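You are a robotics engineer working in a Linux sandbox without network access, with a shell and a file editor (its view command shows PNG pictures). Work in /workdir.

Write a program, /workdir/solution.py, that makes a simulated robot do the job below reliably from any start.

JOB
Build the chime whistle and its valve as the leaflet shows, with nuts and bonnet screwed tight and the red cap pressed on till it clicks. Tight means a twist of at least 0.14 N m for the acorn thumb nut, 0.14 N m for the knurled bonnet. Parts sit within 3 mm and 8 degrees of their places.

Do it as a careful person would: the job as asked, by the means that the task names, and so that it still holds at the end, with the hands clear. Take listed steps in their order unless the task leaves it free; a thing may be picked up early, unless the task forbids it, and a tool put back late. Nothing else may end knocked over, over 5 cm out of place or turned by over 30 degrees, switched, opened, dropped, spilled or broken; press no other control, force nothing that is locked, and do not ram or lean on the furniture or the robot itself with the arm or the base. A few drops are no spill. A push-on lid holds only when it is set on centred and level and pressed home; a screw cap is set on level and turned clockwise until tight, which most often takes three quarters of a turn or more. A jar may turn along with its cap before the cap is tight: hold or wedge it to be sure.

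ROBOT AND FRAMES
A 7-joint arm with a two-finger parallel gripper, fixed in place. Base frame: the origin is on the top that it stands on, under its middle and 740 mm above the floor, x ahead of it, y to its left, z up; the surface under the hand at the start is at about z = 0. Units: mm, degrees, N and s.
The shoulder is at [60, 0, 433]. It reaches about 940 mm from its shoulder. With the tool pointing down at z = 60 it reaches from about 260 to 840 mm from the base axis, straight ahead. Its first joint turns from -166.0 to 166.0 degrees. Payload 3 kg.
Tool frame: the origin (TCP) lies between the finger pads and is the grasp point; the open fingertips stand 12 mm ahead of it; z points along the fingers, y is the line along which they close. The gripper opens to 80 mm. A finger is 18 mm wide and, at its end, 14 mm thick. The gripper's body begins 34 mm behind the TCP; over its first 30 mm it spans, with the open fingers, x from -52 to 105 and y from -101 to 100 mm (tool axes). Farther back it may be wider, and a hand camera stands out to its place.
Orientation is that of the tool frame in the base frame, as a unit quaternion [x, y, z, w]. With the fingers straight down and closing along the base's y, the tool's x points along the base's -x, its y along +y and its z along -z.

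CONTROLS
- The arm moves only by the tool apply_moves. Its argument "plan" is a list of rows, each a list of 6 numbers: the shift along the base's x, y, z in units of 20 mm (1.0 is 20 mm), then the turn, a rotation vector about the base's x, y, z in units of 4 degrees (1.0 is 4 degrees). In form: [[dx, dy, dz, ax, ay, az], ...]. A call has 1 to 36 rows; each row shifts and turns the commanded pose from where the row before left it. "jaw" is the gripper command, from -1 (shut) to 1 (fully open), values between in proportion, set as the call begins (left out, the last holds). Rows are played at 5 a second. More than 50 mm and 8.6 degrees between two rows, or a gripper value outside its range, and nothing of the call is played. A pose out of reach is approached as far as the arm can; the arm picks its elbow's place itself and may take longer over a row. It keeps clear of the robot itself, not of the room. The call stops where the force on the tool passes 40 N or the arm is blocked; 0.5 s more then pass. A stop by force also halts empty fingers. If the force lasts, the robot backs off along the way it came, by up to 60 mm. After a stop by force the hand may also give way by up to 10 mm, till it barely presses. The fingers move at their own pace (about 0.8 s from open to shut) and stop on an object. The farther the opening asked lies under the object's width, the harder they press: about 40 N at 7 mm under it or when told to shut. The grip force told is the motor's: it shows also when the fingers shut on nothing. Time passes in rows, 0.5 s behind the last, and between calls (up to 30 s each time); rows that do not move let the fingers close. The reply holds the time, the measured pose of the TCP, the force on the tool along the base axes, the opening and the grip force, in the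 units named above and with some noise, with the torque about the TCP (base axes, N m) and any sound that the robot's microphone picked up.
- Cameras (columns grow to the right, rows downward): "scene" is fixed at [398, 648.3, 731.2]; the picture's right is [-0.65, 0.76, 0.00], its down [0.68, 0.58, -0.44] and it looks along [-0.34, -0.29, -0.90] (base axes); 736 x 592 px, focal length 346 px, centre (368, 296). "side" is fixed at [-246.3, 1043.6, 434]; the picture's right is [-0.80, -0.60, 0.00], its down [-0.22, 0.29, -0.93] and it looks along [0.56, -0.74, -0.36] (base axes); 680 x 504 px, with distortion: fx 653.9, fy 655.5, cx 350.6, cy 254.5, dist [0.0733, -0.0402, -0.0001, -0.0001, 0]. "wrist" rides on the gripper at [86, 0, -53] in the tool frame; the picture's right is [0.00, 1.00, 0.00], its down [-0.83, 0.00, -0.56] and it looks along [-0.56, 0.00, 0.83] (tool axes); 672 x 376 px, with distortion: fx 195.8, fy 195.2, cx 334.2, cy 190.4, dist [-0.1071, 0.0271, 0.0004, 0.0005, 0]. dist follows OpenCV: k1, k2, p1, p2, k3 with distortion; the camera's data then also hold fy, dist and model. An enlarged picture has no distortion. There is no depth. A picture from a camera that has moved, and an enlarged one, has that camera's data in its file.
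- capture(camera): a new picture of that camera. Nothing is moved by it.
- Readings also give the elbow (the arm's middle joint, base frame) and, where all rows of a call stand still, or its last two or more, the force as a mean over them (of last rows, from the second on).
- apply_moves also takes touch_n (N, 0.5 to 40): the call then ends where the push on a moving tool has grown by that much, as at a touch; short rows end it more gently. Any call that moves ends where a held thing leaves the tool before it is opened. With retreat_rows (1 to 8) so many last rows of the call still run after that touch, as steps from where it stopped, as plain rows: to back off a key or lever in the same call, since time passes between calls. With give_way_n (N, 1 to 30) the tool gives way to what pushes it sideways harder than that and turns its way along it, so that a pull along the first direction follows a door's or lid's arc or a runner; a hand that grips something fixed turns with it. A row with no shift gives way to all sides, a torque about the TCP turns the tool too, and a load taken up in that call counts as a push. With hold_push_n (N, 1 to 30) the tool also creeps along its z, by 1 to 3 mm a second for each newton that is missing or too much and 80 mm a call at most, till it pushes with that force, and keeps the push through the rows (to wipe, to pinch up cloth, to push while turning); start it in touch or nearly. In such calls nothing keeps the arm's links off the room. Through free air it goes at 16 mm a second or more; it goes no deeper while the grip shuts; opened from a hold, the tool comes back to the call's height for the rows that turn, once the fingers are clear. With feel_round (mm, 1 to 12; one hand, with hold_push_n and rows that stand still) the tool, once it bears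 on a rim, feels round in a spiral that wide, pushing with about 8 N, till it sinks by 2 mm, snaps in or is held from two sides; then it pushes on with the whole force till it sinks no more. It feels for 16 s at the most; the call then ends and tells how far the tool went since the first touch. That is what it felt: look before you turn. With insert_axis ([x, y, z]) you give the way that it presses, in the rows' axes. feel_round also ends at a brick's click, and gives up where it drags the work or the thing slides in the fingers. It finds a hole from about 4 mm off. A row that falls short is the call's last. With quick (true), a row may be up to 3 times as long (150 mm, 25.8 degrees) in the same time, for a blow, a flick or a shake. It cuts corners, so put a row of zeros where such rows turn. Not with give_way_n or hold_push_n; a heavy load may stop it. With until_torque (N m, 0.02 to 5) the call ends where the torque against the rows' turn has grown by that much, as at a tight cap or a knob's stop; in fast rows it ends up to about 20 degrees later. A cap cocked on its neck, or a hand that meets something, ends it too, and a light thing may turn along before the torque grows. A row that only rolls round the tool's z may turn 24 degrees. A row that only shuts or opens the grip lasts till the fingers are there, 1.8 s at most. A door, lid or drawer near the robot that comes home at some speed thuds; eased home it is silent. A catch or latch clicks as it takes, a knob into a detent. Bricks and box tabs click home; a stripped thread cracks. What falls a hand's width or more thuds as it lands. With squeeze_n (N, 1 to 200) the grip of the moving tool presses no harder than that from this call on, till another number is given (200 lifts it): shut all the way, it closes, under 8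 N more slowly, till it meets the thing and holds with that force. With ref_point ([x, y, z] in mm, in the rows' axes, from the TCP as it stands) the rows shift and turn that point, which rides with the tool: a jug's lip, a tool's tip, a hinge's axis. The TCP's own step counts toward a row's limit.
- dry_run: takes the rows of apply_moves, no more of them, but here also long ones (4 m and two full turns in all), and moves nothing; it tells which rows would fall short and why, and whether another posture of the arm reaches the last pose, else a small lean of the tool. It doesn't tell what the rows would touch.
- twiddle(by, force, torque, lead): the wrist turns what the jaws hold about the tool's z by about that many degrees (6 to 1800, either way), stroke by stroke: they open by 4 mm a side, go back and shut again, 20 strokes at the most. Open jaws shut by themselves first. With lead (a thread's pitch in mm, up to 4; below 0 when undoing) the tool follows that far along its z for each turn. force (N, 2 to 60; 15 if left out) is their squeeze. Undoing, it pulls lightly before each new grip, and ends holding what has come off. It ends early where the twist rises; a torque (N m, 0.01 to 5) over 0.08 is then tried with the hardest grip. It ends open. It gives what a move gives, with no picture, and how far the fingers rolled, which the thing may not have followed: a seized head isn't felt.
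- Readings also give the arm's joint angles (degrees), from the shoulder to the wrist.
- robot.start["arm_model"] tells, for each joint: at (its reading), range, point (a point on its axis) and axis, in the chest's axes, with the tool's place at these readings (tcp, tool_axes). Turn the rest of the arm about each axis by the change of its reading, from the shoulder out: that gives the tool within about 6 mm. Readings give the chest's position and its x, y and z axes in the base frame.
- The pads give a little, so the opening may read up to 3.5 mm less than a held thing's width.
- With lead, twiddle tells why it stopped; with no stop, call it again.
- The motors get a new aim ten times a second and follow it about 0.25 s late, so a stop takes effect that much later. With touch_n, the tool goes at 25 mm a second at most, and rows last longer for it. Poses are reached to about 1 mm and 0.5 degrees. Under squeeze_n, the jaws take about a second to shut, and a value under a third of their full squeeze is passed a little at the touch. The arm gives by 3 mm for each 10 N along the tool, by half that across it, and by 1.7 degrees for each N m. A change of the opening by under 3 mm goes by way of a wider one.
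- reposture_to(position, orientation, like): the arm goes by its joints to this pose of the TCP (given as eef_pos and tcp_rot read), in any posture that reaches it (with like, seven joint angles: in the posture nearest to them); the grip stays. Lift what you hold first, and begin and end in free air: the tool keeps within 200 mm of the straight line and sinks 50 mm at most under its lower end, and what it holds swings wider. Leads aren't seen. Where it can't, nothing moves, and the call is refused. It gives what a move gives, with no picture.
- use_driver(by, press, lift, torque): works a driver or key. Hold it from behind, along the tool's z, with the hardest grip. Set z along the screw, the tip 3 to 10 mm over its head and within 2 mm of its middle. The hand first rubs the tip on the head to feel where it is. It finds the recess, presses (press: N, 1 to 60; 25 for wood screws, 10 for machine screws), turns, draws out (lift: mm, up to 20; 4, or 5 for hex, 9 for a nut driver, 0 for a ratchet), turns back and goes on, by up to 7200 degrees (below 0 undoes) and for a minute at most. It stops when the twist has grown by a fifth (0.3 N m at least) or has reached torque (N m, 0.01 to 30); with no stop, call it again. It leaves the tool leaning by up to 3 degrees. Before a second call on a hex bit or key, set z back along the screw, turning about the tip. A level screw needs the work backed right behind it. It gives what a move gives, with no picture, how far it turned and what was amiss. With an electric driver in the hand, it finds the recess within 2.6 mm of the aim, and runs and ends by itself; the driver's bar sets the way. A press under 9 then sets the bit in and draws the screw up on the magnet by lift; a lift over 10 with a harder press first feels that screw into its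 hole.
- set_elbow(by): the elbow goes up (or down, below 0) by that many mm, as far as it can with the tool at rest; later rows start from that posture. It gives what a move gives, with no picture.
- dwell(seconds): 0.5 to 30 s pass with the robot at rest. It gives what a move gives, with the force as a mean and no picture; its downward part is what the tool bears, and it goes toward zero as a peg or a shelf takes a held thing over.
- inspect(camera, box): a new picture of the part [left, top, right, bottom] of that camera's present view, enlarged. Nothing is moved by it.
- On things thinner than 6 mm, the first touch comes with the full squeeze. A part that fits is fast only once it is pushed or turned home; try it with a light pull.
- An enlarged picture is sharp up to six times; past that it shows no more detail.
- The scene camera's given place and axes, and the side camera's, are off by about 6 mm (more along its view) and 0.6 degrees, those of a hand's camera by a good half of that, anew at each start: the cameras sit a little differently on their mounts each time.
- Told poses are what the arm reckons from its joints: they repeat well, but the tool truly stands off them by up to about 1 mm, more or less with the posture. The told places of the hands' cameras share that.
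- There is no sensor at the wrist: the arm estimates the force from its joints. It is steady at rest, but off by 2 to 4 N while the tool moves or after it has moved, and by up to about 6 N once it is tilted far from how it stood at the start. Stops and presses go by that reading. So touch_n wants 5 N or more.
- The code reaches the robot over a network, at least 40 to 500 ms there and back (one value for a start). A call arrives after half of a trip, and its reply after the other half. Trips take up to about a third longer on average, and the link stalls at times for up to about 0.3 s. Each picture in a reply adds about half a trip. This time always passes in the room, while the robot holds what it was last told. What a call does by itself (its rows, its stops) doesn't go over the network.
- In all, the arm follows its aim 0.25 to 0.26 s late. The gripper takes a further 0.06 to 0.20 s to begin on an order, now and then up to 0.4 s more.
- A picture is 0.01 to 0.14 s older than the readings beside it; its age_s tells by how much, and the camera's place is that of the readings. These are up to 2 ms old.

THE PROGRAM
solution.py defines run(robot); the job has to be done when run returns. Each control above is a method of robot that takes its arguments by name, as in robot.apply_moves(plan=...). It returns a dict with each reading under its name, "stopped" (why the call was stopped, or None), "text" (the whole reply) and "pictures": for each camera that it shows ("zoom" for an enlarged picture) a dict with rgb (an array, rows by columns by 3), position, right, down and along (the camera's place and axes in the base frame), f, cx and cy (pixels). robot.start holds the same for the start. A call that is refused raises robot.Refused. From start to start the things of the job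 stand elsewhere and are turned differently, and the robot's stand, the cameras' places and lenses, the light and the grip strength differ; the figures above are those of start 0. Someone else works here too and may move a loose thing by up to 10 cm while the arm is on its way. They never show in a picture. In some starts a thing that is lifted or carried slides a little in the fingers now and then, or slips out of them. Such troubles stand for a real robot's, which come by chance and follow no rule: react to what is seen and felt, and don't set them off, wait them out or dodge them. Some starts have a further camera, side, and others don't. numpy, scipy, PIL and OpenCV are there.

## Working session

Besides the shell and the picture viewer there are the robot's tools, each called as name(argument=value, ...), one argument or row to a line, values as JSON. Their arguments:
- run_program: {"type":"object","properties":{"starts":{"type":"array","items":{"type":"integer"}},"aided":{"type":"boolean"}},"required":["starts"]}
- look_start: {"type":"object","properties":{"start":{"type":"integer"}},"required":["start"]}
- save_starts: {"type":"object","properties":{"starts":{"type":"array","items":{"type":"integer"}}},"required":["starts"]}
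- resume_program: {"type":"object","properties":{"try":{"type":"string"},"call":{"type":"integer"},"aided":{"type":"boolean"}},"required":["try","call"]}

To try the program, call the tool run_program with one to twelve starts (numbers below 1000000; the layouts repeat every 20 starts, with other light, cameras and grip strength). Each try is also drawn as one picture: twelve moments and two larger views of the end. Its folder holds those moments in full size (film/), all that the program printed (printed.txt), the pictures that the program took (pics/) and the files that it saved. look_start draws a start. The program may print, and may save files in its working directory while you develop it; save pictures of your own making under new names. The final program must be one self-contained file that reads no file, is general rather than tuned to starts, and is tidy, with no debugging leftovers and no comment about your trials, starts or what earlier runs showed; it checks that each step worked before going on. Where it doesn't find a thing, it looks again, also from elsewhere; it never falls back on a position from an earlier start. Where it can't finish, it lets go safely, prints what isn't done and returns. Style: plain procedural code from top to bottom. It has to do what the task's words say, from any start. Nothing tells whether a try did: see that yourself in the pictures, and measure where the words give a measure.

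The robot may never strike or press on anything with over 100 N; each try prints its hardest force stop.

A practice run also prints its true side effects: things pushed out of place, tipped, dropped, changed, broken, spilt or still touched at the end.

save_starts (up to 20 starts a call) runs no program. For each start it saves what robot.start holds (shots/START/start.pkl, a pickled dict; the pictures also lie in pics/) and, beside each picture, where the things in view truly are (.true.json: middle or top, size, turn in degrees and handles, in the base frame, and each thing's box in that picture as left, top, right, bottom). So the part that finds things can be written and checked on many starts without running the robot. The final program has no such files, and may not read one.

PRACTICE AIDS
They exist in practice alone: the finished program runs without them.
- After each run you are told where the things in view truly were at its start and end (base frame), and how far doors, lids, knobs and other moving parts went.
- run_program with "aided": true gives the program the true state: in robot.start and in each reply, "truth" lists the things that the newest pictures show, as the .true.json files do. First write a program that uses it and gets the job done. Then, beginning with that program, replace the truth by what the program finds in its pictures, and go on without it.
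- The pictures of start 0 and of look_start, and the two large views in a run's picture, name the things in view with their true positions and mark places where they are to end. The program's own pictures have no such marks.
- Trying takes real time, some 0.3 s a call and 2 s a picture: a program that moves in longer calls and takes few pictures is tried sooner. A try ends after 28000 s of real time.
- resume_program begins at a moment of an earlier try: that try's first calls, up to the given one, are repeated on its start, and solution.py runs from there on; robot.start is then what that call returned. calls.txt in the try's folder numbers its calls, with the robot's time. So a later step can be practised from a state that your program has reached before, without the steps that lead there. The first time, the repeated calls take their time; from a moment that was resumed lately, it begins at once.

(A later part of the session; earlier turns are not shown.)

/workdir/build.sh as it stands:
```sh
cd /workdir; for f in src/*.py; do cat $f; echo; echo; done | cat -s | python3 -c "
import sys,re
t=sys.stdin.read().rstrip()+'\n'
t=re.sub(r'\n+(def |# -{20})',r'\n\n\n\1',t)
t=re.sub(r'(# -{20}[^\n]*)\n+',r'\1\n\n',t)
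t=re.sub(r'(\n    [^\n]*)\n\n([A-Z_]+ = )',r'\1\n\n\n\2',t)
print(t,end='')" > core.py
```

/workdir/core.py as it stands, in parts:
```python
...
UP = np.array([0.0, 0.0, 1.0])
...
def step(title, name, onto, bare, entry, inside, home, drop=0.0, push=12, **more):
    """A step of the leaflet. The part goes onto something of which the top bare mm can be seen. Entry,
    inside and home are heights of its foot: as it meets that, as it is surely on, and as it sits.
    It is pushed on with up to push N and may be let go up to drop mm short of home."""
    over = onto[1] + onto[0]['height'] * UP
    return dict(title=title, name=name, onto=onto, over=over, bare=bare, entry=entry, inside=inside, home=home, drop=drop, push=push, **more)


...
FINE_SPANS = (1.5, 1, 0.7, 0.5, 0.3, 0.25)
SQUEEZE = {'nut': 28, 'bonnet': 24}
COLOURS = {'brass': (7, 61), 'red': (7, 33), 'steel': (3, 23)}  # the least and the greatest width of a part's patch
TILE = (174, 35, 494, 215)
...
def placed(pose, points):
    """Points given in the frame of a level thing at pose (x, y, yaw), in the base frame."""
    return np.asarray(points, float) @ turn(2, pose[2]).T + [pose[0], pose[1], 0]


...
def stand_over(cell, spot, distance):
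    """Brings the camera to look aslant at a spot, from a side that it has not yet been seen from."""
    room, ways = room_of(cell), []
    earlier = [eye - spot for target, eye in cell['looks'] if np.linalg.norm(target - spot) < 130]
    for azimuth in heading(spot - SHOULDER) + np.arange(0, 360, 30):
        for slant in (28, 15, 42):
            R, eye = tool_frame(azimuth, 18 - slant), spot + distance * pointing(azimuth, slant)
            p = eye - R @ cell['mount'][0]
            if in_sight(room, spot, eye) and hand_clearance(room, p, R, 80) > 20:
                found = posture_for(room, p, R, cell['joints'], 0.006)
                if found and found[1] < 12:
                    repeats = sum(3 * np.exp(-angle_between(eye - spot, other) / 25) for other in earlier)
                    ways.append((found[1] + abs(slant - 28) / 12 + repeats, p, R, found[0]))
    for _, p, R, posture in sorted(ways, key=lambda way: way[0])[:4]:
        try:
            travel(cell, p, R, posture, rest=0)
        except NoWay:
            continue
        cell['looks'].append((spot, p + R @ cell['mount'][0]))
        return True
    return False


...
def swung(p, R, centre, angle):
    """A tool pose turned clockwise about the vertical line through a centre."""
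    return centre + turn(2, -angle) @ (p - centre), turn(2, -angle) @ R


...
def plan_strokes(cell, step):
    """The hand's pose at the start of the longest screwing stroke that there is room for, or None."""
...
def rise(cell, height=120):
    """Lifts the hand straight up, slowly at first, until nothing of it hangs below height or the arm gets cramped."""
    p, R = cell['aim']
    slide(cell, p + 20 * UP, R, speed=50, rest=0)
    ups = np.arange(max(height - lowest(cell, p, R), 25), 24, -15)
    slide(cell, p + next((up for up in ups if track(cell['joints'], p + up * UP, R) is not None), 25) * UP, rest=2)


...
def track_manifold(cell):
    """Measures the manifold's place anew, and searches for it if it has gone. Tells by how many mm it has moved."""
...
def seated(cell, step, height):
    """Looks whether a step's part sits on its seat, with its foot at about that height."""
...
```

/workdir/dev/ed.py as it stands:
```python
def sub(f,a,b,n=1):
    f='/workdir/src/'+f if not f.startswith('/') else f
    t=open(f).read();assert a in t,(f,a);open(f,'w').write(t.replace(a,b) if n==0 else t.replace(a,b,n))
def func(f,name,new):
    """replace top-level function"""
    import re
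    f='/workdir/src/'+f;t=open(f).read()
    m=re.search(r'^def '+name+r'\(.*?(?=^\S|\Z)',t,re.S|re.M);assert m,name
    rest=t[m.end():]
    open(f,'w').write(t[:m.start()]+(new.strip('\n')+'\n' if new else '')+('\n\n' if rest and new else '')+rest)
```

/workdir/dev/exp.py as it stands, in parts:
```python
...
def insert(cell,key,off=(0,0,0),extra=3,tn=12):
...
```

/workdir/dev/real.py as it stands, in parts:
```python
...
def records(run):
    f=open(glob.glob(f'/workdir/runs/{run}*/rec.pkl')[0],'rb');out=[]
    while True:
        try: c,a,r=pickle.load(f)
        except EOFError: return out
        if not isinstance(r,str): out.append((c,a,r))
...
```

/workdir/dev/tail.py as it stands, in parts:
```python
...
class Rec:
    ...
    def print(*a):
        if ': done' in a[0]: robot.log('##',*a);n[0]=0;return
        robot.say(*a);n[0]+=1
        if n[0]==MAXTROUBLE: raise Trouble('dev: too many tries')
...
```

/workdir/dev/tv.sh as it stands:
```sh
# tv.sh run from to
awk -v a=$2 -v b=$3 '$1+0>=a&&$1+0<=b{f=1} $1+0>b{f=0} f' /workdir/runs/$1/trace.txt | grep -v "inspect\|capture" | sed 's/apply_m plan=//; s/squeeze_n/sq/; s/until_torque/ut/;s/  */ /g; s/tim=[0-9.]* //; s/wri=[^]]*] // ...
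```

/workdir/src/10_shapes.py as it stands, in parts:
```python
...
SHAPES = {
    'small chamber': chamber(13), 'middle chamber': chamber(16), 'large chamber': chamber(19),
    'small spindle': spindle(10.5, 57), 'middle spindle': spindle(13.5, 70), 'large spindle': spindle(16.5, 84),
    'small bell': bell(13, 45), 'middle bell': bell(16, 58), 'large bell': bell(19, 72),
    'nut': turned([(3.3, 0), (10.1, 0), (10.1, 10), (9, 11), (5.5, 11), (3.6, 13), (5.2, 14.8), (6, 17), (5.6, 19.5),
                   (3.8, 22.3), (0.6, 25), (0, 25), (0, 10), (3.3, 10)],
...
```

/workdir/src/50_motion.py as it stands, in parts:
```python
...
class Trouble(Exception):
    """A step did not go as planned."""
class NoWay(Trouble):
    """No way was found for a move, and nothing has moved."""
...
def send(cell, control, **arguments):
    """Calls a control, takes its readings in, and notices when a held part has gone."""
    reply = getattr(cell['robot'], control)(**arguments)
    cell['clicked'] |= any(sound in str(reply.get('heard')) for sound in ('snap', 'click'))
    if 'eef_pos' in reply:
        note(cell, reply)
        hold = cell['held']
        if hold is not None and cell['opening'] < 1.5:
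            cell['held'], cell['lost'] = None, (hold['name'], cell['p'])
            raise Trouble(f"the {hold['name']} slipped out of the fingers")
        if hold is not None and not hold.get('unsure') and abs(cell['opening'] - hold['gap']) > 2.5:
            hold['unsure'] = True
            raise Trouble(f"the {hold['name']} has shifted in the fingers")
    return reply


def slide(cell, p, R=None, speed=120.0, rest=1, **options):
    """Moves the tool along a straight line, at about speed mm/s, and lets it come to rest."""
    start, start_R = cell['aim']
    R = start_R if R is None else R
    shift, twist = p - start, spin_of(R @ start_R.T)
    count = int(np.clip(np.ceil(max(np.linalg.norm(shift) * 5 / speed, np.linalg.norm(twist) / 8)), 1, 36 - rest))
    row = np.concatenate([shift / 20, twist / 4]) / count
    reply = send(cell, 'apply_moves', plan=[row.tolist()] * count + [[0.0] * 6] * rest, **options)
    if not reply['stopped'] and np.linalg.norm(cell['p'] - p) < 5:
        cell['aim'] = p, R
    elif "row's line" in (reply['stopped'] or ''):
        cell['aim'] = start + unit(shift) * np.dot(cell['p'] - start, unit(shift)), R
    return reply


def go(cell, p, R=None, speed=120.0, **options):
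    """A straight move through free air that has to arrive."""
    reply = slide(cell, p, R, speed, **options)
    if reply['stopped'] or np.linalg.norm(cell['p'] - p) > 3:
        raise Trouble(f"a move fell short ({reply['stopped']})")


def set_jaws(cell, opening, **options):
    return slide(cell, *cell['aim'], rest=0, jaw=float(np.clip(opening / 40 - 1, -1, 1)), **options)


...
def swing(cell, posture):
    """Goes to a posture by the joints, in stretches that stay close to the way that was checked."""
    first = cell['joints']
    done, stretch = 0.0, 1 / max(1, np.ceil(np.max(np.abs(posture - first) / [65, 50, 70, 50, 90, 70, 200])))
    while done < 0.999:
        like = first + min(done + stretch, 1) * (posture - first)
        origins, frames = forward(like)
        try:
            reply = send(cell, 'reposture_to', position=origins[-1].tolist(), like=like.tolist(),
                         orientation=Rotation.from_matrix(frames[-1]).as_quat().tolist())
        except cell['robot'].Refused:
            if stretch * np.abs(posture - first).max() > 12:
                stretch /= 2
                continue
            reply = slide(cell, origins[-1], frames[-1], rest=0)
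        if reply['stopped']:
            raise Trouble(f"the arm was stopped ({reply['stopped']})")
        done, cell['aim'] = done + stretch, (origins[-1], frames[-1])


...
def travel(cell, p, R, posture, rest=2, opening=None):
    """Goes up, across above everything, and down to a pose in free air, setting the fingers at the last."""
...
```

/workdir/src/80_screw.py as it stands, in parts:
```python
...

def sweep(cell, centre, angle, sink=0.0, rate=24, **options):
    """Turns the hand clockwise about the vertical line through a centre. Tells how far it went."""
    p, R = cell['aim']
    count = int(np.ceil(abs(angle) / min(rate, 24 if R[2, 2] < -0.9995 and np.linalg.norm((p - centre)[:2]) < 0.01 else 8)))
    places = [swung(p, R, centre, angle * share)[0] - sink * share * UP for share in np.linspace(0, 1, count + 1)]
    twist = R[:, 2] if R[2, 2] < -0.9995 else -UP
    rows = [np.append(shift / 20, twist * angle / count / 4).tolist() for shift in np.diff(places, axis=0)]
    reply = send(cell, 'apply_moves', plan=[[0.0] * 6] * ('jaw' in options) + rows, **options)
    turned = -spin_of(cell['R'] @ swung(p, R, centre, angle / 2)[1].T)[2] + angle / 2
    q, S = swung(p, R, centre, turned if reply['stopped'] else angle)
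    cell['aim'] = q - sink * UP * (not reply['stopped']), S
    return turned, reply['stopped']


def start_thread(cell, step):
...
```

```bash
cd /workdir; export OMP_NUM_THREADS=1; cat > /tmp/a.py <<'E'
import sys;sys.path.insert(0,'/workdir/dev')
from real import *
for run in ['023_start100','023_start101','023_start111','023_start113']:
    R=records(run);prev=None;D=[];D2=[]
    for n,(c,a,r) in enumerate(R):
        if isinstance(r,str): continue
        if 'wrist_torque' in r:
            if prev is not None and np.linalg.norm(np.array(r['eef_pos'])-prev['eef_pos'])<0.3 and np.abs(np.array(r['joint angles'])-prev['joint angles']).max()<.15:
                D.append((n,c,len(a.get('plan',[])),r['wrist_torque'][2]-prev['wrist_torque'][2],r['force'][2]-prev['force'][2]))
            prev=r
    print(run,len(D),np.std([d[3] for d in D]),np.std([d[4] for d in D]))
    print([(d[0],d[1][:3],d[2],round(d[3],2)) for d in D[:40]])
R=records('023_start101')
print(R[320][2]['text']);print(R[320][2].keys())
E
python3 /tmp/a.py; sh dev/tv.sh 023_start101 355 396 | cut -c1-260
```

```text
023_start100 49 0.037008053200161345 1.3025141484984852
[(12, 'app', 3, 0.02), (18, 'app', 3, 0.04), (53, 'app', 1, 0.02), (62, 'app', 1, -0.06), (67, 'app', 1, 0.06), (77, 'app', 1, 0.0), (90, 'app', 1, 0.01), (99, 'app', 1, -0.02), (112, 'app', 1, 0.01), (121, 'app', 1, 0.0), (128, 'app', 3, 0.0), (134, 'app', 1, 0.01), (143, 'app', 1, -0.03), (154, 'app', 1, 0.1), (168, 'app', 1, 0.01), (193, 'app', 1, -0.04), (201, 'app', 3, -0.05), (207, 'app', 1, -0.03), (218, 'app', 1, 0.05), (224, 'app', 3, -0.03), (229, 'app', 1, 0.02), (241, 'app', 1, 0.0), (256, 'app', 1, -0.01), (265, 'app', 1, -0.05), (270, 'app', 3, 0.02), (272, 'app', 3, -0.02), (289, 'app', 1, -0.01), (310, 'app', 3, -0.07),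 (344, 'app', 1, -0.03), (358, 'app', 1, -0.05), (367, 'app', 3, 0.05), (401, 'app', 1, 0.0), (410, 'app', 3, 0.02), (416, 'app', 1, -0.01), (423, 'app', 3, 0.03), (438, 'app', 2, -0.02), (449, 'app', 1, -0.02), (454, 'app', 3, -0.03), (462, 'app', 1, 0.04), (477, 'app', 1, 0.02)]
023_start101 49 0.020428561234681144 1.1072100985881859
[(12, 'app', 3, 0.03), (20, 'app', 3, -0.01), (61, 'app', 1, -0.01), (71, 'app', 1, -0.01), (74, 'app', 1, -0.04), (84, 'app', 1, -0.06), (107, 'app', 1, -0.02), (114, 'app', 3, 0.0), (120, 'app', 1, 0.01), (129, 'app', 1, -0.01), (152, 'app', 1, 0.01), (165, 'app', 1, 0.01), (175, 'app', 1, -0.01), (180, 'app', 3, 0.02), (188, 'app', 1, -0.03), (197, 'app', 1, 0.0), (204, 'app', 3, 0.01), (210, 'app', 1, -0.01), (234, 'app', 1, 0.0), (243, 'app', 1, 0.0), (256, 'app', 1, -0.01), (266, 'app', 1, -0.01), (273, 'app', 3, -0.01), (279, 'app', 1, 0.0), (289, 'app', 1, 0.02), (300, 'app', 1, 0.0), (303, 'app', 1, 0.0), (305, 'app', 1, 0.05), (392, 'app', 3, -0.01), (414, 'app', 1, 0.02), (427, 'app', 1, 0.0), (469, 'app', 1, 0.0), (472, 'app', 1, 0.07), (481, 'app', 1, -0.01), (488, 'app', 3, -0.02), (491, 'app', 1, 0.0), (494, 'app', 1, 0.02), (503, 'app', 3, 0.0), (539, 'app', 1, 0.0), (549, 'app', 1, -0.01)]
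023_start111 35 0.028765058168350215 1.2942888678611848
[(11, 'app', 3, 0.01), (15, 'app', 3, 0.04), (19, 'app', 3, 0.03), (75, 'app', 1, -0.01), (89, 'app', 1, 0.05), (98, 'app', 1, -0.03), (107, 'app', 1, -0.04), (112, 'app', 1, 0.0), (123, 'app', 1, 0.01), (136, 'app', 1, -0.05), (147, 'app', 1, -0.04), (160, 'app', 1, -0.04), (173, 'app', 1, 0.01), (181, 'app', 3, -0.02), (196, 'app', 1, -0.02), (209, 'app', 1, 0.01), (219, 'app', 1, -0.01), (242, 'app', 1, -0.07), (250, 'app', 3, 0.02), (268, 'app', 1, -0.02), (273, 'app', 3, 0.03), (291, 'app', 1, -0.03), (304, 'app', 1, 0.03), (320, 'app', 3, -0.01), (322, 'app', 3, -0.04), (328, 'app', 1, -0.02), (338, 'app', 1, -0.03), (352, 'app', 1, 0.01), (390, 'app', 1, -0.01), (403, 'app', 1, -0.05), (405, 'app', 1, 0.01), (447, 'app', 1, 0.02), (454, 'app', 3, -0.04), (457, 'app', 1, 0.0), (460, 'app', 1, 0.02)]
023_start113 28 0.02018726108723226 0.82464432654698
[(12, 'app', 3, 0.0), (18, 'app', 3, 0.0), (59, 'app', 1, -0.01), (72, 'app', 1, 0.0), (82, 'app', 1, 0.0), (87, 'app', 3, 0.0), (95, 'app', 1, -0.05), (106, 'app', 1, 0.02), (116, 'app', 3, -0.05), (122, 'app', 1, -0.02), (131, 'app', 1, -0.01), (142, 'app', 1, -0.02), (145, 'app', 1, -0.05), (156, 'app', 1, 0.0), (164, 'app', 3, 0.02), (181, 'app', 1, 0.0), (186, 'app', 3, 0.0), (188, 'app', 3, 0.0), (203, 'app', 1, -0.06), (216, 'app', 1, 0.0), (239, 'app', 1, -0.03), (259, 'app', 3, -0.02), (275, 'app', 1, -0.01), (289, 'app', 1, -0.02), (291, 'app', 1, -0.01), (297, 'app', 3, 0.01), (331, 'app', 1, -0.02), (340, 'app', 1, 0.0)]
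time: 458.2
eef_pos: [447.5, -27.3, 121.0]
tcp_rot: [0.995, 0.098, -0.001, 0.001]
force: [2.3, -0.7, 0.3]
wrist_torque: [-0.03, 0.32, -0.14]
opening: 27.6
grasp_force: 0.1
joint angles: [-7.1, 19.6, 1.6, 155.1, -6.8, 5.3, -190.2]
elbow: [243.0, -21.0, 703.0]
joints allow a turn about the tool's z of: [360.0, -60.0]
chest position: [0.1, 0.1, 432.9]
chest axes: [[1.0, 0.0, 0.0], [0.0, 1.0, 0.0], [0.0, 0.0, 1.0]]
dict_keys(['stopped', 'text', 'time', 'eef_pos', 'tcp_rot', 'force', 'wrist_torque', 'opening', 'grasp_force', 'joint angles', 'elbow', "joints allow a turn about the tool's z of", 'chest position', 'chest axes'])
355 1x[0. 0. 0. 0. 0. 0.] -> eef=[448.9 -26.5 118.9] for=[2.0 -0.6 0.1] ope=27.2 joi=[-9.0 20.2 2.6 154.5 -11.1 5.7 -186.6]
356 9x[ 0. 0. 0. 0. 0. -60.] jaw=-1 sq=28 ut=0.2 -> eef=[448.5 -27.2 118.9] for=[1.5 1.1 0.1] ope=19.6 joi=[3.3 20.2 -4.2 154.3 13.3 6.2 -145.0]
357 4x[ 0. 0. 0. 0. 0. 60.] jaw=-0.32 sq=200 -> eef=[448.1 -27.0 119.0] for=[2.5 0.0 -0.9] ope=27.4 joi=[-6.8 20.1 0.9 154.9 -9.3 5.0 -188.4]
358 1x[0. 0. 0. 0. 0. 0.] -> eef=[448.2 -27.0 119.1] for=[2.3 0.0 -1.2] ope=27.4 joi=[-7.0 20.1 1.1 154.9 -9.0 5.0 -188.2]
359 14x[ 0. 0. -0.8 0. 0. -300. ] jaw=-1 sq=28 ut=0.2 -> eef=[449.0 -27.3 118.8] for=[2.5 0.4 -0.8] ope=19.2 joi=[-0.8 20.2 -1.7 154.7 6.7 5.4 -155.9]
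 TEXT stopped in row 4: the torque grew by the amount asked
360 3x[ 0. 0. 0. 0. 0. 44.2] jaw=-0.32 sq=200 -> eef=[448.5 -27.1 118.7] for=[1.6 -0.2 -0.6] ope=27.2 joi=[-10.7 20.3 3.7 154.4 -13.4 5.9 -185.9]
361 1x[0. 0. 0. 0. 0. 0.] -> eef=[449.0 -27.2 118.7] for=[1.5 0.0 -1.0] ope=27.2 joi=[-10.9 20.3 3.9 154.4 -13.0 6.0 -185.6]
362 9x[ 0. 0. 0. 0. 0. -60.] jaw=-1 sq=28 ut=0.2 -> eef=[448.6 -27.3 118.7] for=[1.1 -0.8 -0.5] ope=19.6 joi=[0.7 20.2 -2.3 154.6 11.3 5.3 -144.4]
363 4x[ 0. 0. 0. 0. 0. 60.] jaw=-0.32 sq=200 -> eef=[448.8 -26.9 118.6] for=[0.7 0.2 -0.7] ope=27.4 joi=[-9.0 20.3 2.3 154.5 -12.6 5.5 -186.2]
364 1x[0. 0. 0. 0. 0. 0.] -> eef=[448.8 -27.0 118.5] for=[0.7 0.1 -0.7] ope=27.4 joi=[-9.2 20.3 2.5 154.5 -12.2 5.4 -186.0]
365 14x[ 0. 0. -0.8 0. 0. -300. ] jaw=-1 sq=28 ut=0.2 -> eef=[447.6 -27.0 118.5] for=[2.3 -0.4 1.4] ope=19.0 joi=[17.2 21.6 -12.8 152.6 39.2 8.0 -90.6]
 TEXT stopped in row 8: the torque grew by the amount asked
366 7x[ 0. 0. 0. 0. 0. 134.] jaw=-0.32 sq=200 -> eef=[447.4 -26.7 118.3] for=[0.6 0.3 0.3] ope=27.0 joi=[-9.0 20.3 2.3 154.7 -13.1 5.4 -185.3]
367 1x[0. 0. 0. 0. 0. 0.] -> eef=[447.3 -26.7 118.2] for=[0.5 0.0 0.3] ope=27.0 joi=[-9.1 20.3 2.4 154.7 -12.9 5.4 -185.1]
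368 9x[ 0. 0. 0. 0. 0. -60.] jaw=-1 sq=28 ut=0.2 -> eef=[447.6 -26.7 118.1] for=[1.5 -0.1 -0.1] ope=19.0 joi=[-4.7 20.2 0.3 154.8 -2.1 5.4 -171.3]
 TEXT stopped in row 5: the torque grew by the amount asked
369 2x[ 0. 0. 0. 0. 0. 22.] jaw=-0.32 sq=200 -> eef=[447.7 -26.5 118.0] for=[0.8 0.1 -0.6] ope=27.0 joi=[-8.7 20.3 2.2 154.6 -12.6 5.6 -185.8]
370 1x[0. 0. 0. 0. 0. 0.] -> eef=[447.7 -26.6 118.0] for=[0.7 0.3 -0.2] ope=27.0 joi=[-8.9 20.3 2.3 154.6 -12.4 5.6 -185.7]
## nut on the small bell: a move fell short (None)
371 2x[ 0. 0. 20. 0. 0. 0.] -> eef=[446.8 -26.7 137.9] for=[3.0 0.1 -1.1] ope=27.0 joi=[-11.2 16.0 4.8 155.9 -11.4 8.6 -186.6]
372 4x[ 0. 0. 41. 0. 0. 0.] -> eef=[447.6 -26.6 178.7] for=[2.2 0.2 -1.0] ope=27.0 joi=[-15.1 7.6 10.0 157.5 -6.3 15.5 -190.5]
373 3x[ 0. 0. -11. 0. 0. -0.] jaw=-0.17 -> eef=[447.4 -26.7 167.5] for=[2.0 0.2 0.4] ope=33.0 joi=[-14.6 9.9 9.0 157.1 -8.2 13.6 -189.1]
## nut on the small bell: a move fell short (None)
374 2x[ 0. 0. 20. 0. 0. 0.] -> eef=[446.8 -26.8 187.8] for=[1.6 -1.0 -1.0] ope=33.0 joi=[-15.8 5.6 11.0 157.9 -4.8 17.0 -191.6]
375 3x[0. 0. 5. 0. 0. 0.] -> eef=[447.1 -26.7 193.3] for=[1.5 -0.7 -1.5] ope=33.0 joi=[-15.9 4.5 11.2 158.0 -4.0 18.0 -192.2]
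376 3x[ 0. 0. -25. 0. 0. 0.] jaw=-0.17 -> eef=[447.2 -26.6 168.6] for=[1.3 0.6 -0.1] ope=33.0 joi=[-15.2 9.7 9.5 157.2 -8.3 13.7 -189.0]
378 1x[ -0.1 0.2 -22. 0. 0. 0. ] jaw=-0.32 -> eef=[446.9 -26.3 146.3] for=[2.4 0.3 0.2] ope=27.0 joi=[-13.4 14.3 6.9 156.2 -12.0 10.1 -186.1]
379 7x[ 0. 0. -28. 0. 0. 0.] touch_n=10 -> eef=[447.6 -26.5 117.8] for=[2.1 0.1 0.2] ope=27.0 joi=[-10.4 20.4 3.2 154.5 -15.2 5.7 -183.5]
## nut on the small bell: a move fell short (None)
380 2x[ 0. 0. 20. 0. 0. 0.] -> eef=[447.1 -27.0 137.6] for=[1.7 0.1 -2.1] ope=27.0 joi=[-10.9 16.1 4.5 155.9 -11.0 8.5 -186.9]
381 4x[ 0. 0. 41. 0. 0. 0.] -> eef=[447.1 -26.0 179.2] for=[1.6 -0.9 -1.6] ope=27.0 joi=[-14.7 7.4 9.7 157.6 -6.0 15.5 -190.6]
382 3x[ 0. 0. -11. 0. 0. 0.] jaw=-0.17 -> eef=[447.3 -26.0 168.1] for=[1.7 -1.0 -0.1] ope=33.0 joi=[-14.2 9.7 8.8 157.2 -7.9 13.6 -189.2]
## nut on the small bell: a move fell short (None)
383 2x[ 0. 0. 20. 0. 0. 0.] -> eef=[446.7 -26.4 187.4] for=[2.2 -1.2 -1.8] ope=33.0 joi=[-15.4 5.6 10.6 157.9 -4.7 17.0 -191.6]
384 3x[0. 0. 5. 0. 0. 0.] -> eef=[447.2 -26.4 193.0] for=[2.1 -0.7 -2.2] ope=33.0 joi=[-15.4 4.5 10.8 158.0 -4.0 18.0 -192.1]
385 3x[ 0. 0. -25. 0. 0. 0.] jaw=-0.17 -> eef=[447.0 -26.5 168.0] for=[2.7 -0.4 1.0] ope=33.0 joi=[-14.7 9.7 9.1 157.2 -8.1 13.7 -189.1]
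## nut on the small bell: a move fell short (None)
386 2x[ 0. 0. 20. 0. 0. 0.] -> eef=[446.3 -26.3 187.7] for=[1.4 -0.6 -1.1] ope=33.0 joi=[-15.8 5.5 11.1 158.0 -4.8 17.0 -191.5]
387 3x[0. 0. 5. 0. 0. 0.] -> eef=[447.6 -26.1 193.0] for=[1.9 -0.6 -0.5] ope=33.0 joi=[-15.9 4.6 11.3 157.9 -4.1 18.0 -192.0]
388 3x[ 0. 0. -25. 0. 0. 0.] jaw=-0.17 -> eef=[447.4 -26.5 167.7] for=[1.7 -0.8 1.2] ope=33.0 joi=[-15.2 9.8 9.5 157.2 -8.5 13.6 -188.8]
## nut on the small bell: a move fell short (None)
389 2x[ 0. 0. 20. 0. 0. 0.] -> eef=[447.2 -27.0 187.8] for=[1.8 -0.5 -1.1] ope=33.0 joi=[-16.4 5.6 11.5 157.8 -5.0 17.0 -191.5]
390 3x[0. 0. 5. 0. 0. 0.] -> eef=[447.2 -26.8 192.8] for=[1.8 -0.6 -1.5] ope=33.0 joi=[-16.5 4.6 11.8 157.9 -4.3 17.9 -192.0]
391 repostu -> eef=[447.9 -27.1 170.8] for=[0.8 0.1 0.3] ope=33.0 joi=[-6.4 9.1 2.0 157.4 -1.7 13.6 -193.6]
392 3x[ 0. -0. -0. 0. 0. 0.] jaw=-0.17 -> eef=[447.9 -27.1 170.9] for=[0.8 0.1 0.0] ope=33.0 joi=[-6.4 9.0 2.0 157.5 -1.8 13.6 -193.5]
394 1x[ -0.1 -0.2 -22. 0. 0. 0. ] jaw=-0.32 -> eef=[447.2 -27.4 148.9] for=[1.2 -0.1 -0.8] ope=27.0 joi=[-6.2 13.6 1.6 156.7 -2.8 9.8 -192.8]
395 7x[ 0. 0. -28. 0. 0. 0.] touch_n=10 -> eef=[447.8 -27.7 121.0] for=[2.0 0.0 0.3] ope=27.0 joi=[-5.7 19.6 0.8 155.1 -4.0 5.3 -191.8]
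396 14x[ 0. 0. -0.8 0. 0. -300. ] jaw=-1 sq=28 ut=0.2 -> eef=[448.0 -26.6 121.1] for=[2.9 -0.1 0.1] ope=18.8 joi=[2.5 19.8 -3.5 154.8 13.1 5.7 -153.3]
 TEXT stopped in row 4: the torque grew by the amount asked
```

```bash
cd /workdir; grep -l twiddle runs/*/calls.txt runs/*/solution.py 2>/dev/null | head -30; grep -h -A2 -i "twiddl" runs/*/trace.txt runs/*/printed.txt 2>/dev/null | cut -c1-330 | head -50
```

```text
runs/003_start0/calls.txt
runs/010_start32/calls.txt
runs/012_start32/calls.txt
runs/014_start32/calls.txt
runs/015_start52/calls.txt
runs/016_start32/calls.txt
runs/017_start32/calls.txt
runs/003_start0/solution.py
runs/009_start32/solution.py
runs/010_start32/solution.py
runs/011_start52/solution.py
runs/014_start32/solution.py
runs/015_start52/solution.py
runs/016_start32/solution.py
111 twiddle {'by': 720, 'force': 25, 'torque': 0.2, 'lead': 1.0} -> {'time': 203.1, 'stopped': None, 'eef_pos': [492.0, -28.9, 121.7], 'force': [-0.8, 0.0, -1.1], 'wrist_torque': [0.08, -0.13, -0.11], 'opening': 30.8, 'grasp_force': 0.1, 'joint angles': [10.3, 23.3, -9.7, 146.7, 23.8, 11.1, -23.5]}
    TEXT ] | fingers rolled: 720.0 | strokes: 5
## tw [492.0, -28.9, 121.7] 203.1 ]
--
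112 twiddle {'by': 720, 'force': 25, 'torque': 0.2, 'lead': 1.0} -> {'time': 253.3, 'stopped': None, 'eef_pos': [491.5, -29.1, 118.9], 'force': [-1.1, -1.5, -0.2], 'wrist_torque': [0.17, -0.27, -0.07], 'opening': 30.8, 'grasp_force': 0.0, 'joint angles': [1.3, 23.3, -3.1, 147.2, 12.0, 9.7, -14.6]}
    TEXT ] | fingers rolled: 720.0 | strokes: 6
## tw [491.5, -29.1, 118.9] 253.3 ]
--
113 twiddle {'by': 720, 'force': 25, 'torque': 0.2, 'lead': 1.0} -> {'time': 302.8, 'stopped': None, 'eef_pos': [491.3, -29.0, 118.5], 'force': [-0.6, -1.5, -0.1], 'wrist_torque': [0.2, -0.13, 0.11], 'opening': 30.7, 'grasp_force': 0.1, 'joint angles': [-2.1, 23.3, -0.6, 147.3, 8.5, 9.3, -11.9]}
    TEXT ] | fingers rolled: 720.0 | strokes: 6
## tw [491.3, -29.0, 118.5] 302.8 ]
--
115 twiddle {'by': 360, 'force': 15, 'torque': 0.2, 'lead': 1.0} -> {'time': 335.9, 'stopped': None, 'eef_pos': [491.5, -28.9, 121.0], 'force': [-0.9, -1.1, 0.1], 'wrist_torque': [0.19, -0.24, 0.04], 'opening': 30.5, 'grasp_force': 0.0, 'joint angles': [-1.4, 22.8, -1.5, 147.4, 6.0, 9.9, -9.3]}
    TEXT ] | fingers rolled: 360.0 | strokes: 4
## {'by': 360, 'force': 15, 'torque': 0.2, 'lead': 1.0} az -179.3 [491.5 -28.9 121. ] F [-0.9, -1.1, 0.1] T 0.04 o 30.5 q57 [6.0, -9.3] t 335.9 None []
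--
116 twiddle {'by': 60, 'force': 15, 'torque': 0.3, 'lead': 1.0} -> {'time': 343.4, 'stopped': None, 'eef_pos': [491.3, -28.4, 121.2], 'force': [-1.3, -1.2, -0.1], 'wrist_torque': [0.28, -0.23, 0.09], 'opening': 31.1, 'grasp_force': 0.0, 'joint angles': [12.8, 23.6, -11.6, 146.6, 24.8, 11.3, 37.1]}
    TEXT ] | fingers rolled: 60.0 | strokes: 1
## {'by': 60, 'force': 15, 'torque': 0.3, 'lead': 1.0} az 120.7 [491.3 -28.4 121.2] F [-1.3, -1.2, -0.1] T 0.09 o 31.1 q57 [24.8, 37.1] t 343.4 None []
--
117 twiddle {'by': 60, 'force': 15, 'torque': 0.6, 'lead': 1.0} -> {'time': 350.3, 'stopped': None, 'eef_pos': [491.6, -29.0, 121.1], 'force': [-1.3, -1.2, -2.2], 'wrist_torque': [0.32, -0.26, 0.08], 'opening': 31.0, 'grasp_force': 0.1, 'joint angles': [25.8, 25.7, -21.9, 144.9, 40.9, 14.5, 85.2]}
    TEXT ] | fingers rolled: 60.0 | strokes: 1
## {'by': 60, 'force': 15, 'torque': 0.6, 'lead': 1.0} az 60.7 [491.6 -29.  121.1] F [-1.3, -1.2, -2.2] T 0.08 o 31.0 q57 [40.9, 85.2] t 350.3 None []
--
101 twiddle {'by': 90, 'force': 15, 'torque': 0.2, 'lead': 1.5} -> {'time': 164.4, 'stopped': 'the twist at the wrist rose to the torque asked for', 'eef_pos': [355.0, 95.1, 84.7], 'force': [-0.3, 2.4, -1.3], 'wrist_torque': [-0.05, -0.11, 0.19], 'opening': 40.0, 'grasp_force': 0.0, 'joint angles': [16.8, 25.1, 4.1, 164.8, 11.5,
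    TEXT ] | fingers rolled: 60.0 | strokes: 2 | stopped: the twist at the wrist rose to the torque asked for
## {'by': 90, 'force': 15, 'torque': 0.2, 'lead': 1.5} az -113.1 [355.   95.1  84.7] F [-0.3, 2.4, -1.3] T 0.19 o 40.0 q57 [11.5, -57.7] t 164.4 the twist at the wrist rose to the torque asked for []
--
103 twiddle {'by': 90, 'force': 15, 'torque': 0.2, 'lead': 1.5} -> {'time': 181.3, 'stopped': 'the twist at the wrist rose to the torque asked for', 'eef_pos': [354.2, 94.7, 83.6], 'force': [1.2, 0.9, -0.9], 'wrist_torque': [0.06, 0.15, 0.33], 'opening': 40.4, 'grasp_force': 0.1, 'joint angles': [17.3, 25.4, 2.5, 165.0, 7.5, -10
    TEXT ] | fingers rolled: 59.0 | strokes: 2 | stopped: the twist at the wrist rose to the torque asked for
## {'by': 90, 'force': 15, 'torque': 0.2, 'lead': 1.5} az -112.8 [354.2  94.7  83.6] F [1.2, 0.9, -0.9] T 0.33 o 40.4 q57 [7.5, -55.0] t 181.3 the twist at the wrist rose to the torque asked for []
--
105 twiddle {'by': 90, 'force': 15, 'torque': 0.2, 'lead': 1.5} -> {'time': 198.2, 'stopped': 'the twist at the wrist rose to the torque asked for', 'eef_pos': [353.2, 94.1, 82.9], 'force': [1.5, 0.1, -1.4], 'wrist_torque': [0.14, 0.1, 0.1], 'opening': 40.8, 'grasp_force': 0.1, 'joint angles': [16.6, 25.6, 1.8, 165.3, 3.3, -11.0
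    TEXT ] | fingers rolled: 60.0 | strokes: 2 | stopped: the twist at the wrist rose to the torque asked for
## {'by': 90, 'force': 15, 'torque': 0.2, 'lead': 1.5} az -112.2 [353.2  94.1  82.9] F [1.5, 0.1, -1.4] T 0.1 o 40.8 q57 [3.3, -52.8] t 198.2 the twist at the wrist rose to the torque asked for []
--
107 twiddle {'by': 90, 'force': 15, 'torque': 0.2, 'lead': 1.5} -> {'time': 214.8, 'stopped': 'the twist at the wrist rose to the torque asked for', 'eef_pos': [351.7, 93.4, 81.6], 'force': [0.6, 0.1, 1.3], 'wrist_torque': [-0.02, 0.01, 0.16], 'opening': 40.0, 'grasp_force': 0.1, 'joint angles': [18.3, 25.8, 0.0, 165.3, 1.4, -10
    TEXT ] | fingers rolled: 60.0 | strokes: 2 | stopped: the twist at the wrist rose to the torque asked for
## {'by': 90, 'force': 15, 'torque': 0.2, 'lead': 1.5} az -113.3 [351.7  93.4  81.6] F [0.6, 0.1, 1.3] T 0.16 o 40.0 q57 [1.4, -49.8] t 214.8 the twist at the wrist rose to the torque asked for []
--
109 twiddle {'by': 90, 'force': 15, 'torque': 0.2, 'lead': 1.5} -> {'time': 232.0, 'stopped': 'the twist at the wrist rose to the torque asked for', 'eef_pos': [351.5, 93.5, 81.3], 'force': [0.7, 0.2, 0.3], 'wrist_torque': [0.08, 0.0, -0.01], 'opening': 40.0, 'grasp_force': 0.0, 'joint angles': [18.4, 26.0, -0.8, 165.4, -1.5, -1
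    TEXT ] | fingers rolled: 60.0 | strokes: 2 | stopped: the twist at the wrist rose to the torque asked for
## {'by': 90, 'force': 15, 'torque': 0.2, 'lead': 1.5} az -113.0 [351.5  93.5  81.3] F [0.7, 0.2, 0.3] T -0.01 o 40.0 q57 [-1.5, -47.9] t 232.0 the twist at the wrist rose to the torque asked for []
--
111 twiddle {'by': 90, 'force': 15, 'torque': 0.2, 'lead': 1.5} -> {'time': 248.6, 'stopped': 'the twist at the wrist rose to the torque asked for', 'eef_pos': [349.9, 93.2, 80.8], 'force': [1.4, 0.7, 0.4], 'wrist_torque': [0.05, 0.09, 0.1], 'opening': 40.0, 'grasp_force': 0.0, 'joint angles': [18.8, 26.1, -1.9, 165.5, -4.0, -11
    TEXT ] | fingers rolled: 60.0 | strokes: 2 | stopped: the twist at the wrist rose to the torque asked for
## {'by': 90, 'force': 15, 'torque': 0.2, 'lead': 1.5} az -112.6 [349.9  93.2  80.8] F [1.4, 0.7, 0.4] T 0.1 o 40.0 q57 [-4.0, -46.3] t 248.6 the twist at the wrist rose to the torque asked for []
--
113 twiddle {'by': 90, 'force': 15, 'torque': 0.2, 'lead': 1.5} -> {'time': 265.7, 'stopped': 'the twist at the wrist rose to the torque asked for', 'eef_pos': [349.2, 91.7, 80.6], 'force': [1.0, -0.3, 0.1], 'wrist_torque': [0.17, 0.17, 0.06], 'opening': 40.0, 'grasp_force': 0.0, 'joint angles': [19.3, 26.3, -3.3, 165.6, -6.9, -
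    TEXT ] | fingers rolled: 59.0 | strokes: 2 | stopped: the twist at the wrist rose to the torque asked for
```

```bash
cd /workdir; export OMP_NUM_THREADS=1; cat dev/ed.py; cat > /tmp/e.py <<'E'
import sys;sys.path.insert(0,'/workdir/dev')
from ed import *
func('80_screw.py','sweep','''def sweep(cell, centre, angle, sink=0.0, rate=24, **options):
    """Turns the hand clockwise about the vertical line through a centre. Tells whether it was stopped."""
    p, R = cell['aim']
    rolling = R[2, 2] < -0.9995 and np.linalg.norm((p - centre)[:2]) < 0.01
    count = int(np.ceil(abs(angle) / min(rate, 24 if rolling else 8)))
    places = [swung(p, R, centre, angle * share)[0] - sink * share * UP for share in np.linspace(0, 1, count + 1)]
    rows = [np.append(shift / 20, (R[:, 2] if rolling else -UP) * angle / count / 4).tolist() for shift in np.diff(places, axis=0)]
    rows = [[0.0] * 6] * ('jaw' in options) + rows
    for first in range(0, len(rows), 36):
        if send(cell, 'apply_moves', plan=rows[first:first + 36], **options)['stopped']:
            return True
    cell['aim'] = places[-1], swung(p, R, centre, angle)[1]
    return False
''')
func('80_screw.py','tighten','''def resists(cell, step, plan):
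    """Tries a nut or bonnet with short slow turns. Tells whether it stands up to the twist that counts as tight."""
    held = 0
    for attempt in range(4):
        held += sweep(cell, plan['centre'], 10, rate=2.5, jaw=-1, squeeze_n=SQUEEZE[step['name']], until_torque=TIGHT)
        set_jaws(cell, plan['opening'], squeeze_n=200)
        if cell['aim'][1] is not plan['pose'][1] and plan['span'] < 20 + 10 * attempt or held == 2 or attempt == 3:
            go(cell, *plan['pose'], rest=0)
        if held == 2:
            return True
    return False


def tighten(cell, step):
    """Screws a started nut or bonnet down, stroke by stroke, until it is tight."""
    part, width = cell['built'][-1], SHAPES[step['name']]['grips'][0][1]
    plan = plan_strokes(dict(cell, built=cell['built'][:-1]), step)
    if plan is None or plan['span'] < 20:
        raise Trouble(f"there is no room to turn the {step['name']}")
    (p, R), span = plan['pose'], plan['span']
    cell['tried'].append((p, R))
    travel(cell, p + 50 * UP, R, plan['posture'], opening=plan['opening'] + 6)
    if track_manifold(cell) > 3:
        raise Trouble('the manifold has moved')
    shift = (placed(cell['manifold'], step['over']) - plan['centre']) * [1, 1, 0]
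    p, centre = p + shift, plan['centre'] + shift
    go(cell, p + 28 * UP, R, rest=0, jaw=plan['opening'] / 40 - 1)
    go(cell, p, speed=25, touch_n=10)
    for turns in [(part['foot'][2] - step['tight']) / PITCH + 1.2] + [1] * 4:
        strokes = int(np.ceil(360 * turns / span))
        for _ in range(strokes):
            angle = 360 * turns / strokes
            stopped = sweep(cell, centre, angle, PITCH * angle / 360, jaw=-1, squeeze_n=SQUEEZE[step['name']])
            if not -3.5 < cell['opening'] - width < 2.5:
                cell['lost'] = cell['built'].pop()['name'], centre
                raise Trouble(f"the {step['name']} is not between the fingers")
            if stopped or sweep(cell, centre, -angle, -PITCH * angle / 360, jaw=plan['opening'] / 40 - 1, squeeze_n=200):
                raise Trouble(f"the hand was stopped as it turned the {step['name']}")
            part['foot'] = np.maximum(part['foot'] - PITCH * angle / 360 * UP, [-np.inf, -np.inf, step['tight']])
        if resists(cell, step, dict(plan, pose=(p, R), centre=centre)):
            break
    else:
        raise Trouble(f"the {step['name']} does not get tight")
    rise(cell, 180)
    if not seated(cell, step, step['tight']):
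        cell['lost'] = cell['built'].pop()['name'], centre
        raise Trouble(f"the {step['name']} is not down on its seat")
''')
sub('10_shapes.py',"SQUEEZE = {'nut': 28, 'bonnet': 24}","SQUEEZE = {'nut': 28, 'bonnet': 24}\nPITCH, TIGHT = 1.0, 0.14")
sub('50_motion.py',"""    reply = getattr(cell['robot'], control)(**arguments)
""","""    try:
        reply = getattr(cell['robot'], control)(**arguments)
    except cell['robot'].Refused as reason:
        raise NoWay(f'{control} was refused ({reason})')
""")
sub('50_motion.py',"except cell['robot'].Refused:\n","except NoWay:\n")
sub('50_motion.py',"np.linalg.norm(cell['p'] - p) < 5:","np.linalg.norm(cell['p'] - p) < 2:")
sub('50_motion.py',"""    reply = slide(cell, p, R, speed, **options)
    if reply['stopped'] or np.linalg.norm(cell['p'] - p) > 3:""","""    reply = slide(cell, p, R, speed, **options)
    if not reply['stopped'] and 2 <= np.linalg.norm(cell['p'] - p) < 8:
        reply = slide(cell, p, R, speed, **options)
    if reply['stopped'] or np.linalg.norm(cell['p'] - p) > 3:""")
E
python3 /tmp/e.py; sh build.sh; cat > /tmp/a.py <<'E'
import sys;sys.path.insert(0,'/workdir/dev')
from real import *
# how far measured lies from the summed commands, after plain moves
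for run in ['023_start100','023_start101','023_start111','023_start113']:
    R=records(run);aim=None;E=[]
    for n,(c,a,r) in enumerate(R):
        if isinstance(r,str) or 'eef_pos' not in r: continue
        p=np.array(r['eef_pos'])
        if c=='apply_moves' and not r['stopped']:
            P=np.array(a['plan']);aim=aim+P[:,:3].sum(0)*20;E.append((n,np.linalg.norm(aim-p),int((np.abs(P).sum(1)==0)[-1])))
        elif c=='reposture_to': aim=np.array(a['position']);E.append((n,np.linalg.norm(aim-p),2))
        elif c=='apply_moves' or c=='start': aim=p
    E=np.array(E)
    for k in (0,1,2): print(run,k,np.percentile(E[E[:,2]==k,1],[50,90,97,100]).round(2),[int(x) for x in E[(E[:,2]==k)&(E[:,1]>2),0]][:25])
E
python3 /tmp/a.py
```

```text
def sub(f,a,b,n=1):
    f='/workdir/src/'+f if not f.startswith('/') else f
    t=open(f).read();assert a in t,(f,a);open(f,'w').write(t.replace(a,b) if n==0 else t.replace(a,b,n))
def func(f,name,new):
    """replace top-level function"""
    import re
    f='/workdir/src/'+f;t=open(f).read()
    m=re.search(r'^def '+name+r'\(.*?(?=^\S|\Z)',t,re.S|re.M);assert m,name
    rest=t[m.end():]
    open(f,'w').write(t[:m.start()]+(new.strip('\n')+'\n' if new else '')+('\n\n' if rest and new else '')+rest)
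023_start100 0 [0.55 0.97 1.42 2.33] [359]
023_start100 1 [0.49 0.89 2.1  3.51] [360, 497, 498, 523, 565, 566]
023_start100 2 [0.6  0.98 1.35 2.87] [36]
023_start101 0 [0.51 0.84 1.17 1.62] []
023_start101 1 [0.45 0.8  1.29 3.26] [426]
023_start101 2 [0.47 0.8  0.97 1.21] []
023_start111 0 [0.57 0.98 1.28 1.5 ] []
023_start111 1 [0.43 0.87 1.16 1.78] []
023_start111 2 [0.58 0.86 1.33 1.78] []
023_start113 0 [0.58 0.9  1.19 2.14] [173]
023_start113 1 [0.49 0.96 1.71 2.24] [172, 174]
023_start113 2 [0.63 0.94 1.19 2.13] [46]Traceback (most recent call last):
  File "/tmp/e.py", line 65, in <module>
    sub('10_shapes.py',"SQUEEZE = {'nut': 28, 'bonnet': 24}","SQUEEZE = {'nut': 28, 'bonnet': 24}\nPITCH, TIGHT = 1.0, 0.14")
    ~~~^^^^^^^^^^^^^^^^^^^^^^^^^^^^^^^^^^^^^^^^^^^^^^^^^^^^^^^^^^^^^^^^^^^^^^^^^^^^^^^^^^^^^^^^^^^^^^^^^^^^^^^^^^^^^^^^^^^^^^
  File "/workdir/dev/ed.py", line 3, in sub
    t=open(f).read();assert a in t,(f,a);open(f,'w').write(t.replace(a,b) if n==0 else t.replace(a,b,n))
                            ^^^^^^
AssertionError: ('/workdir/src/10_shapes.py', "SQUEEZE = {'nut': 28, 'bonnet': 24}")
```

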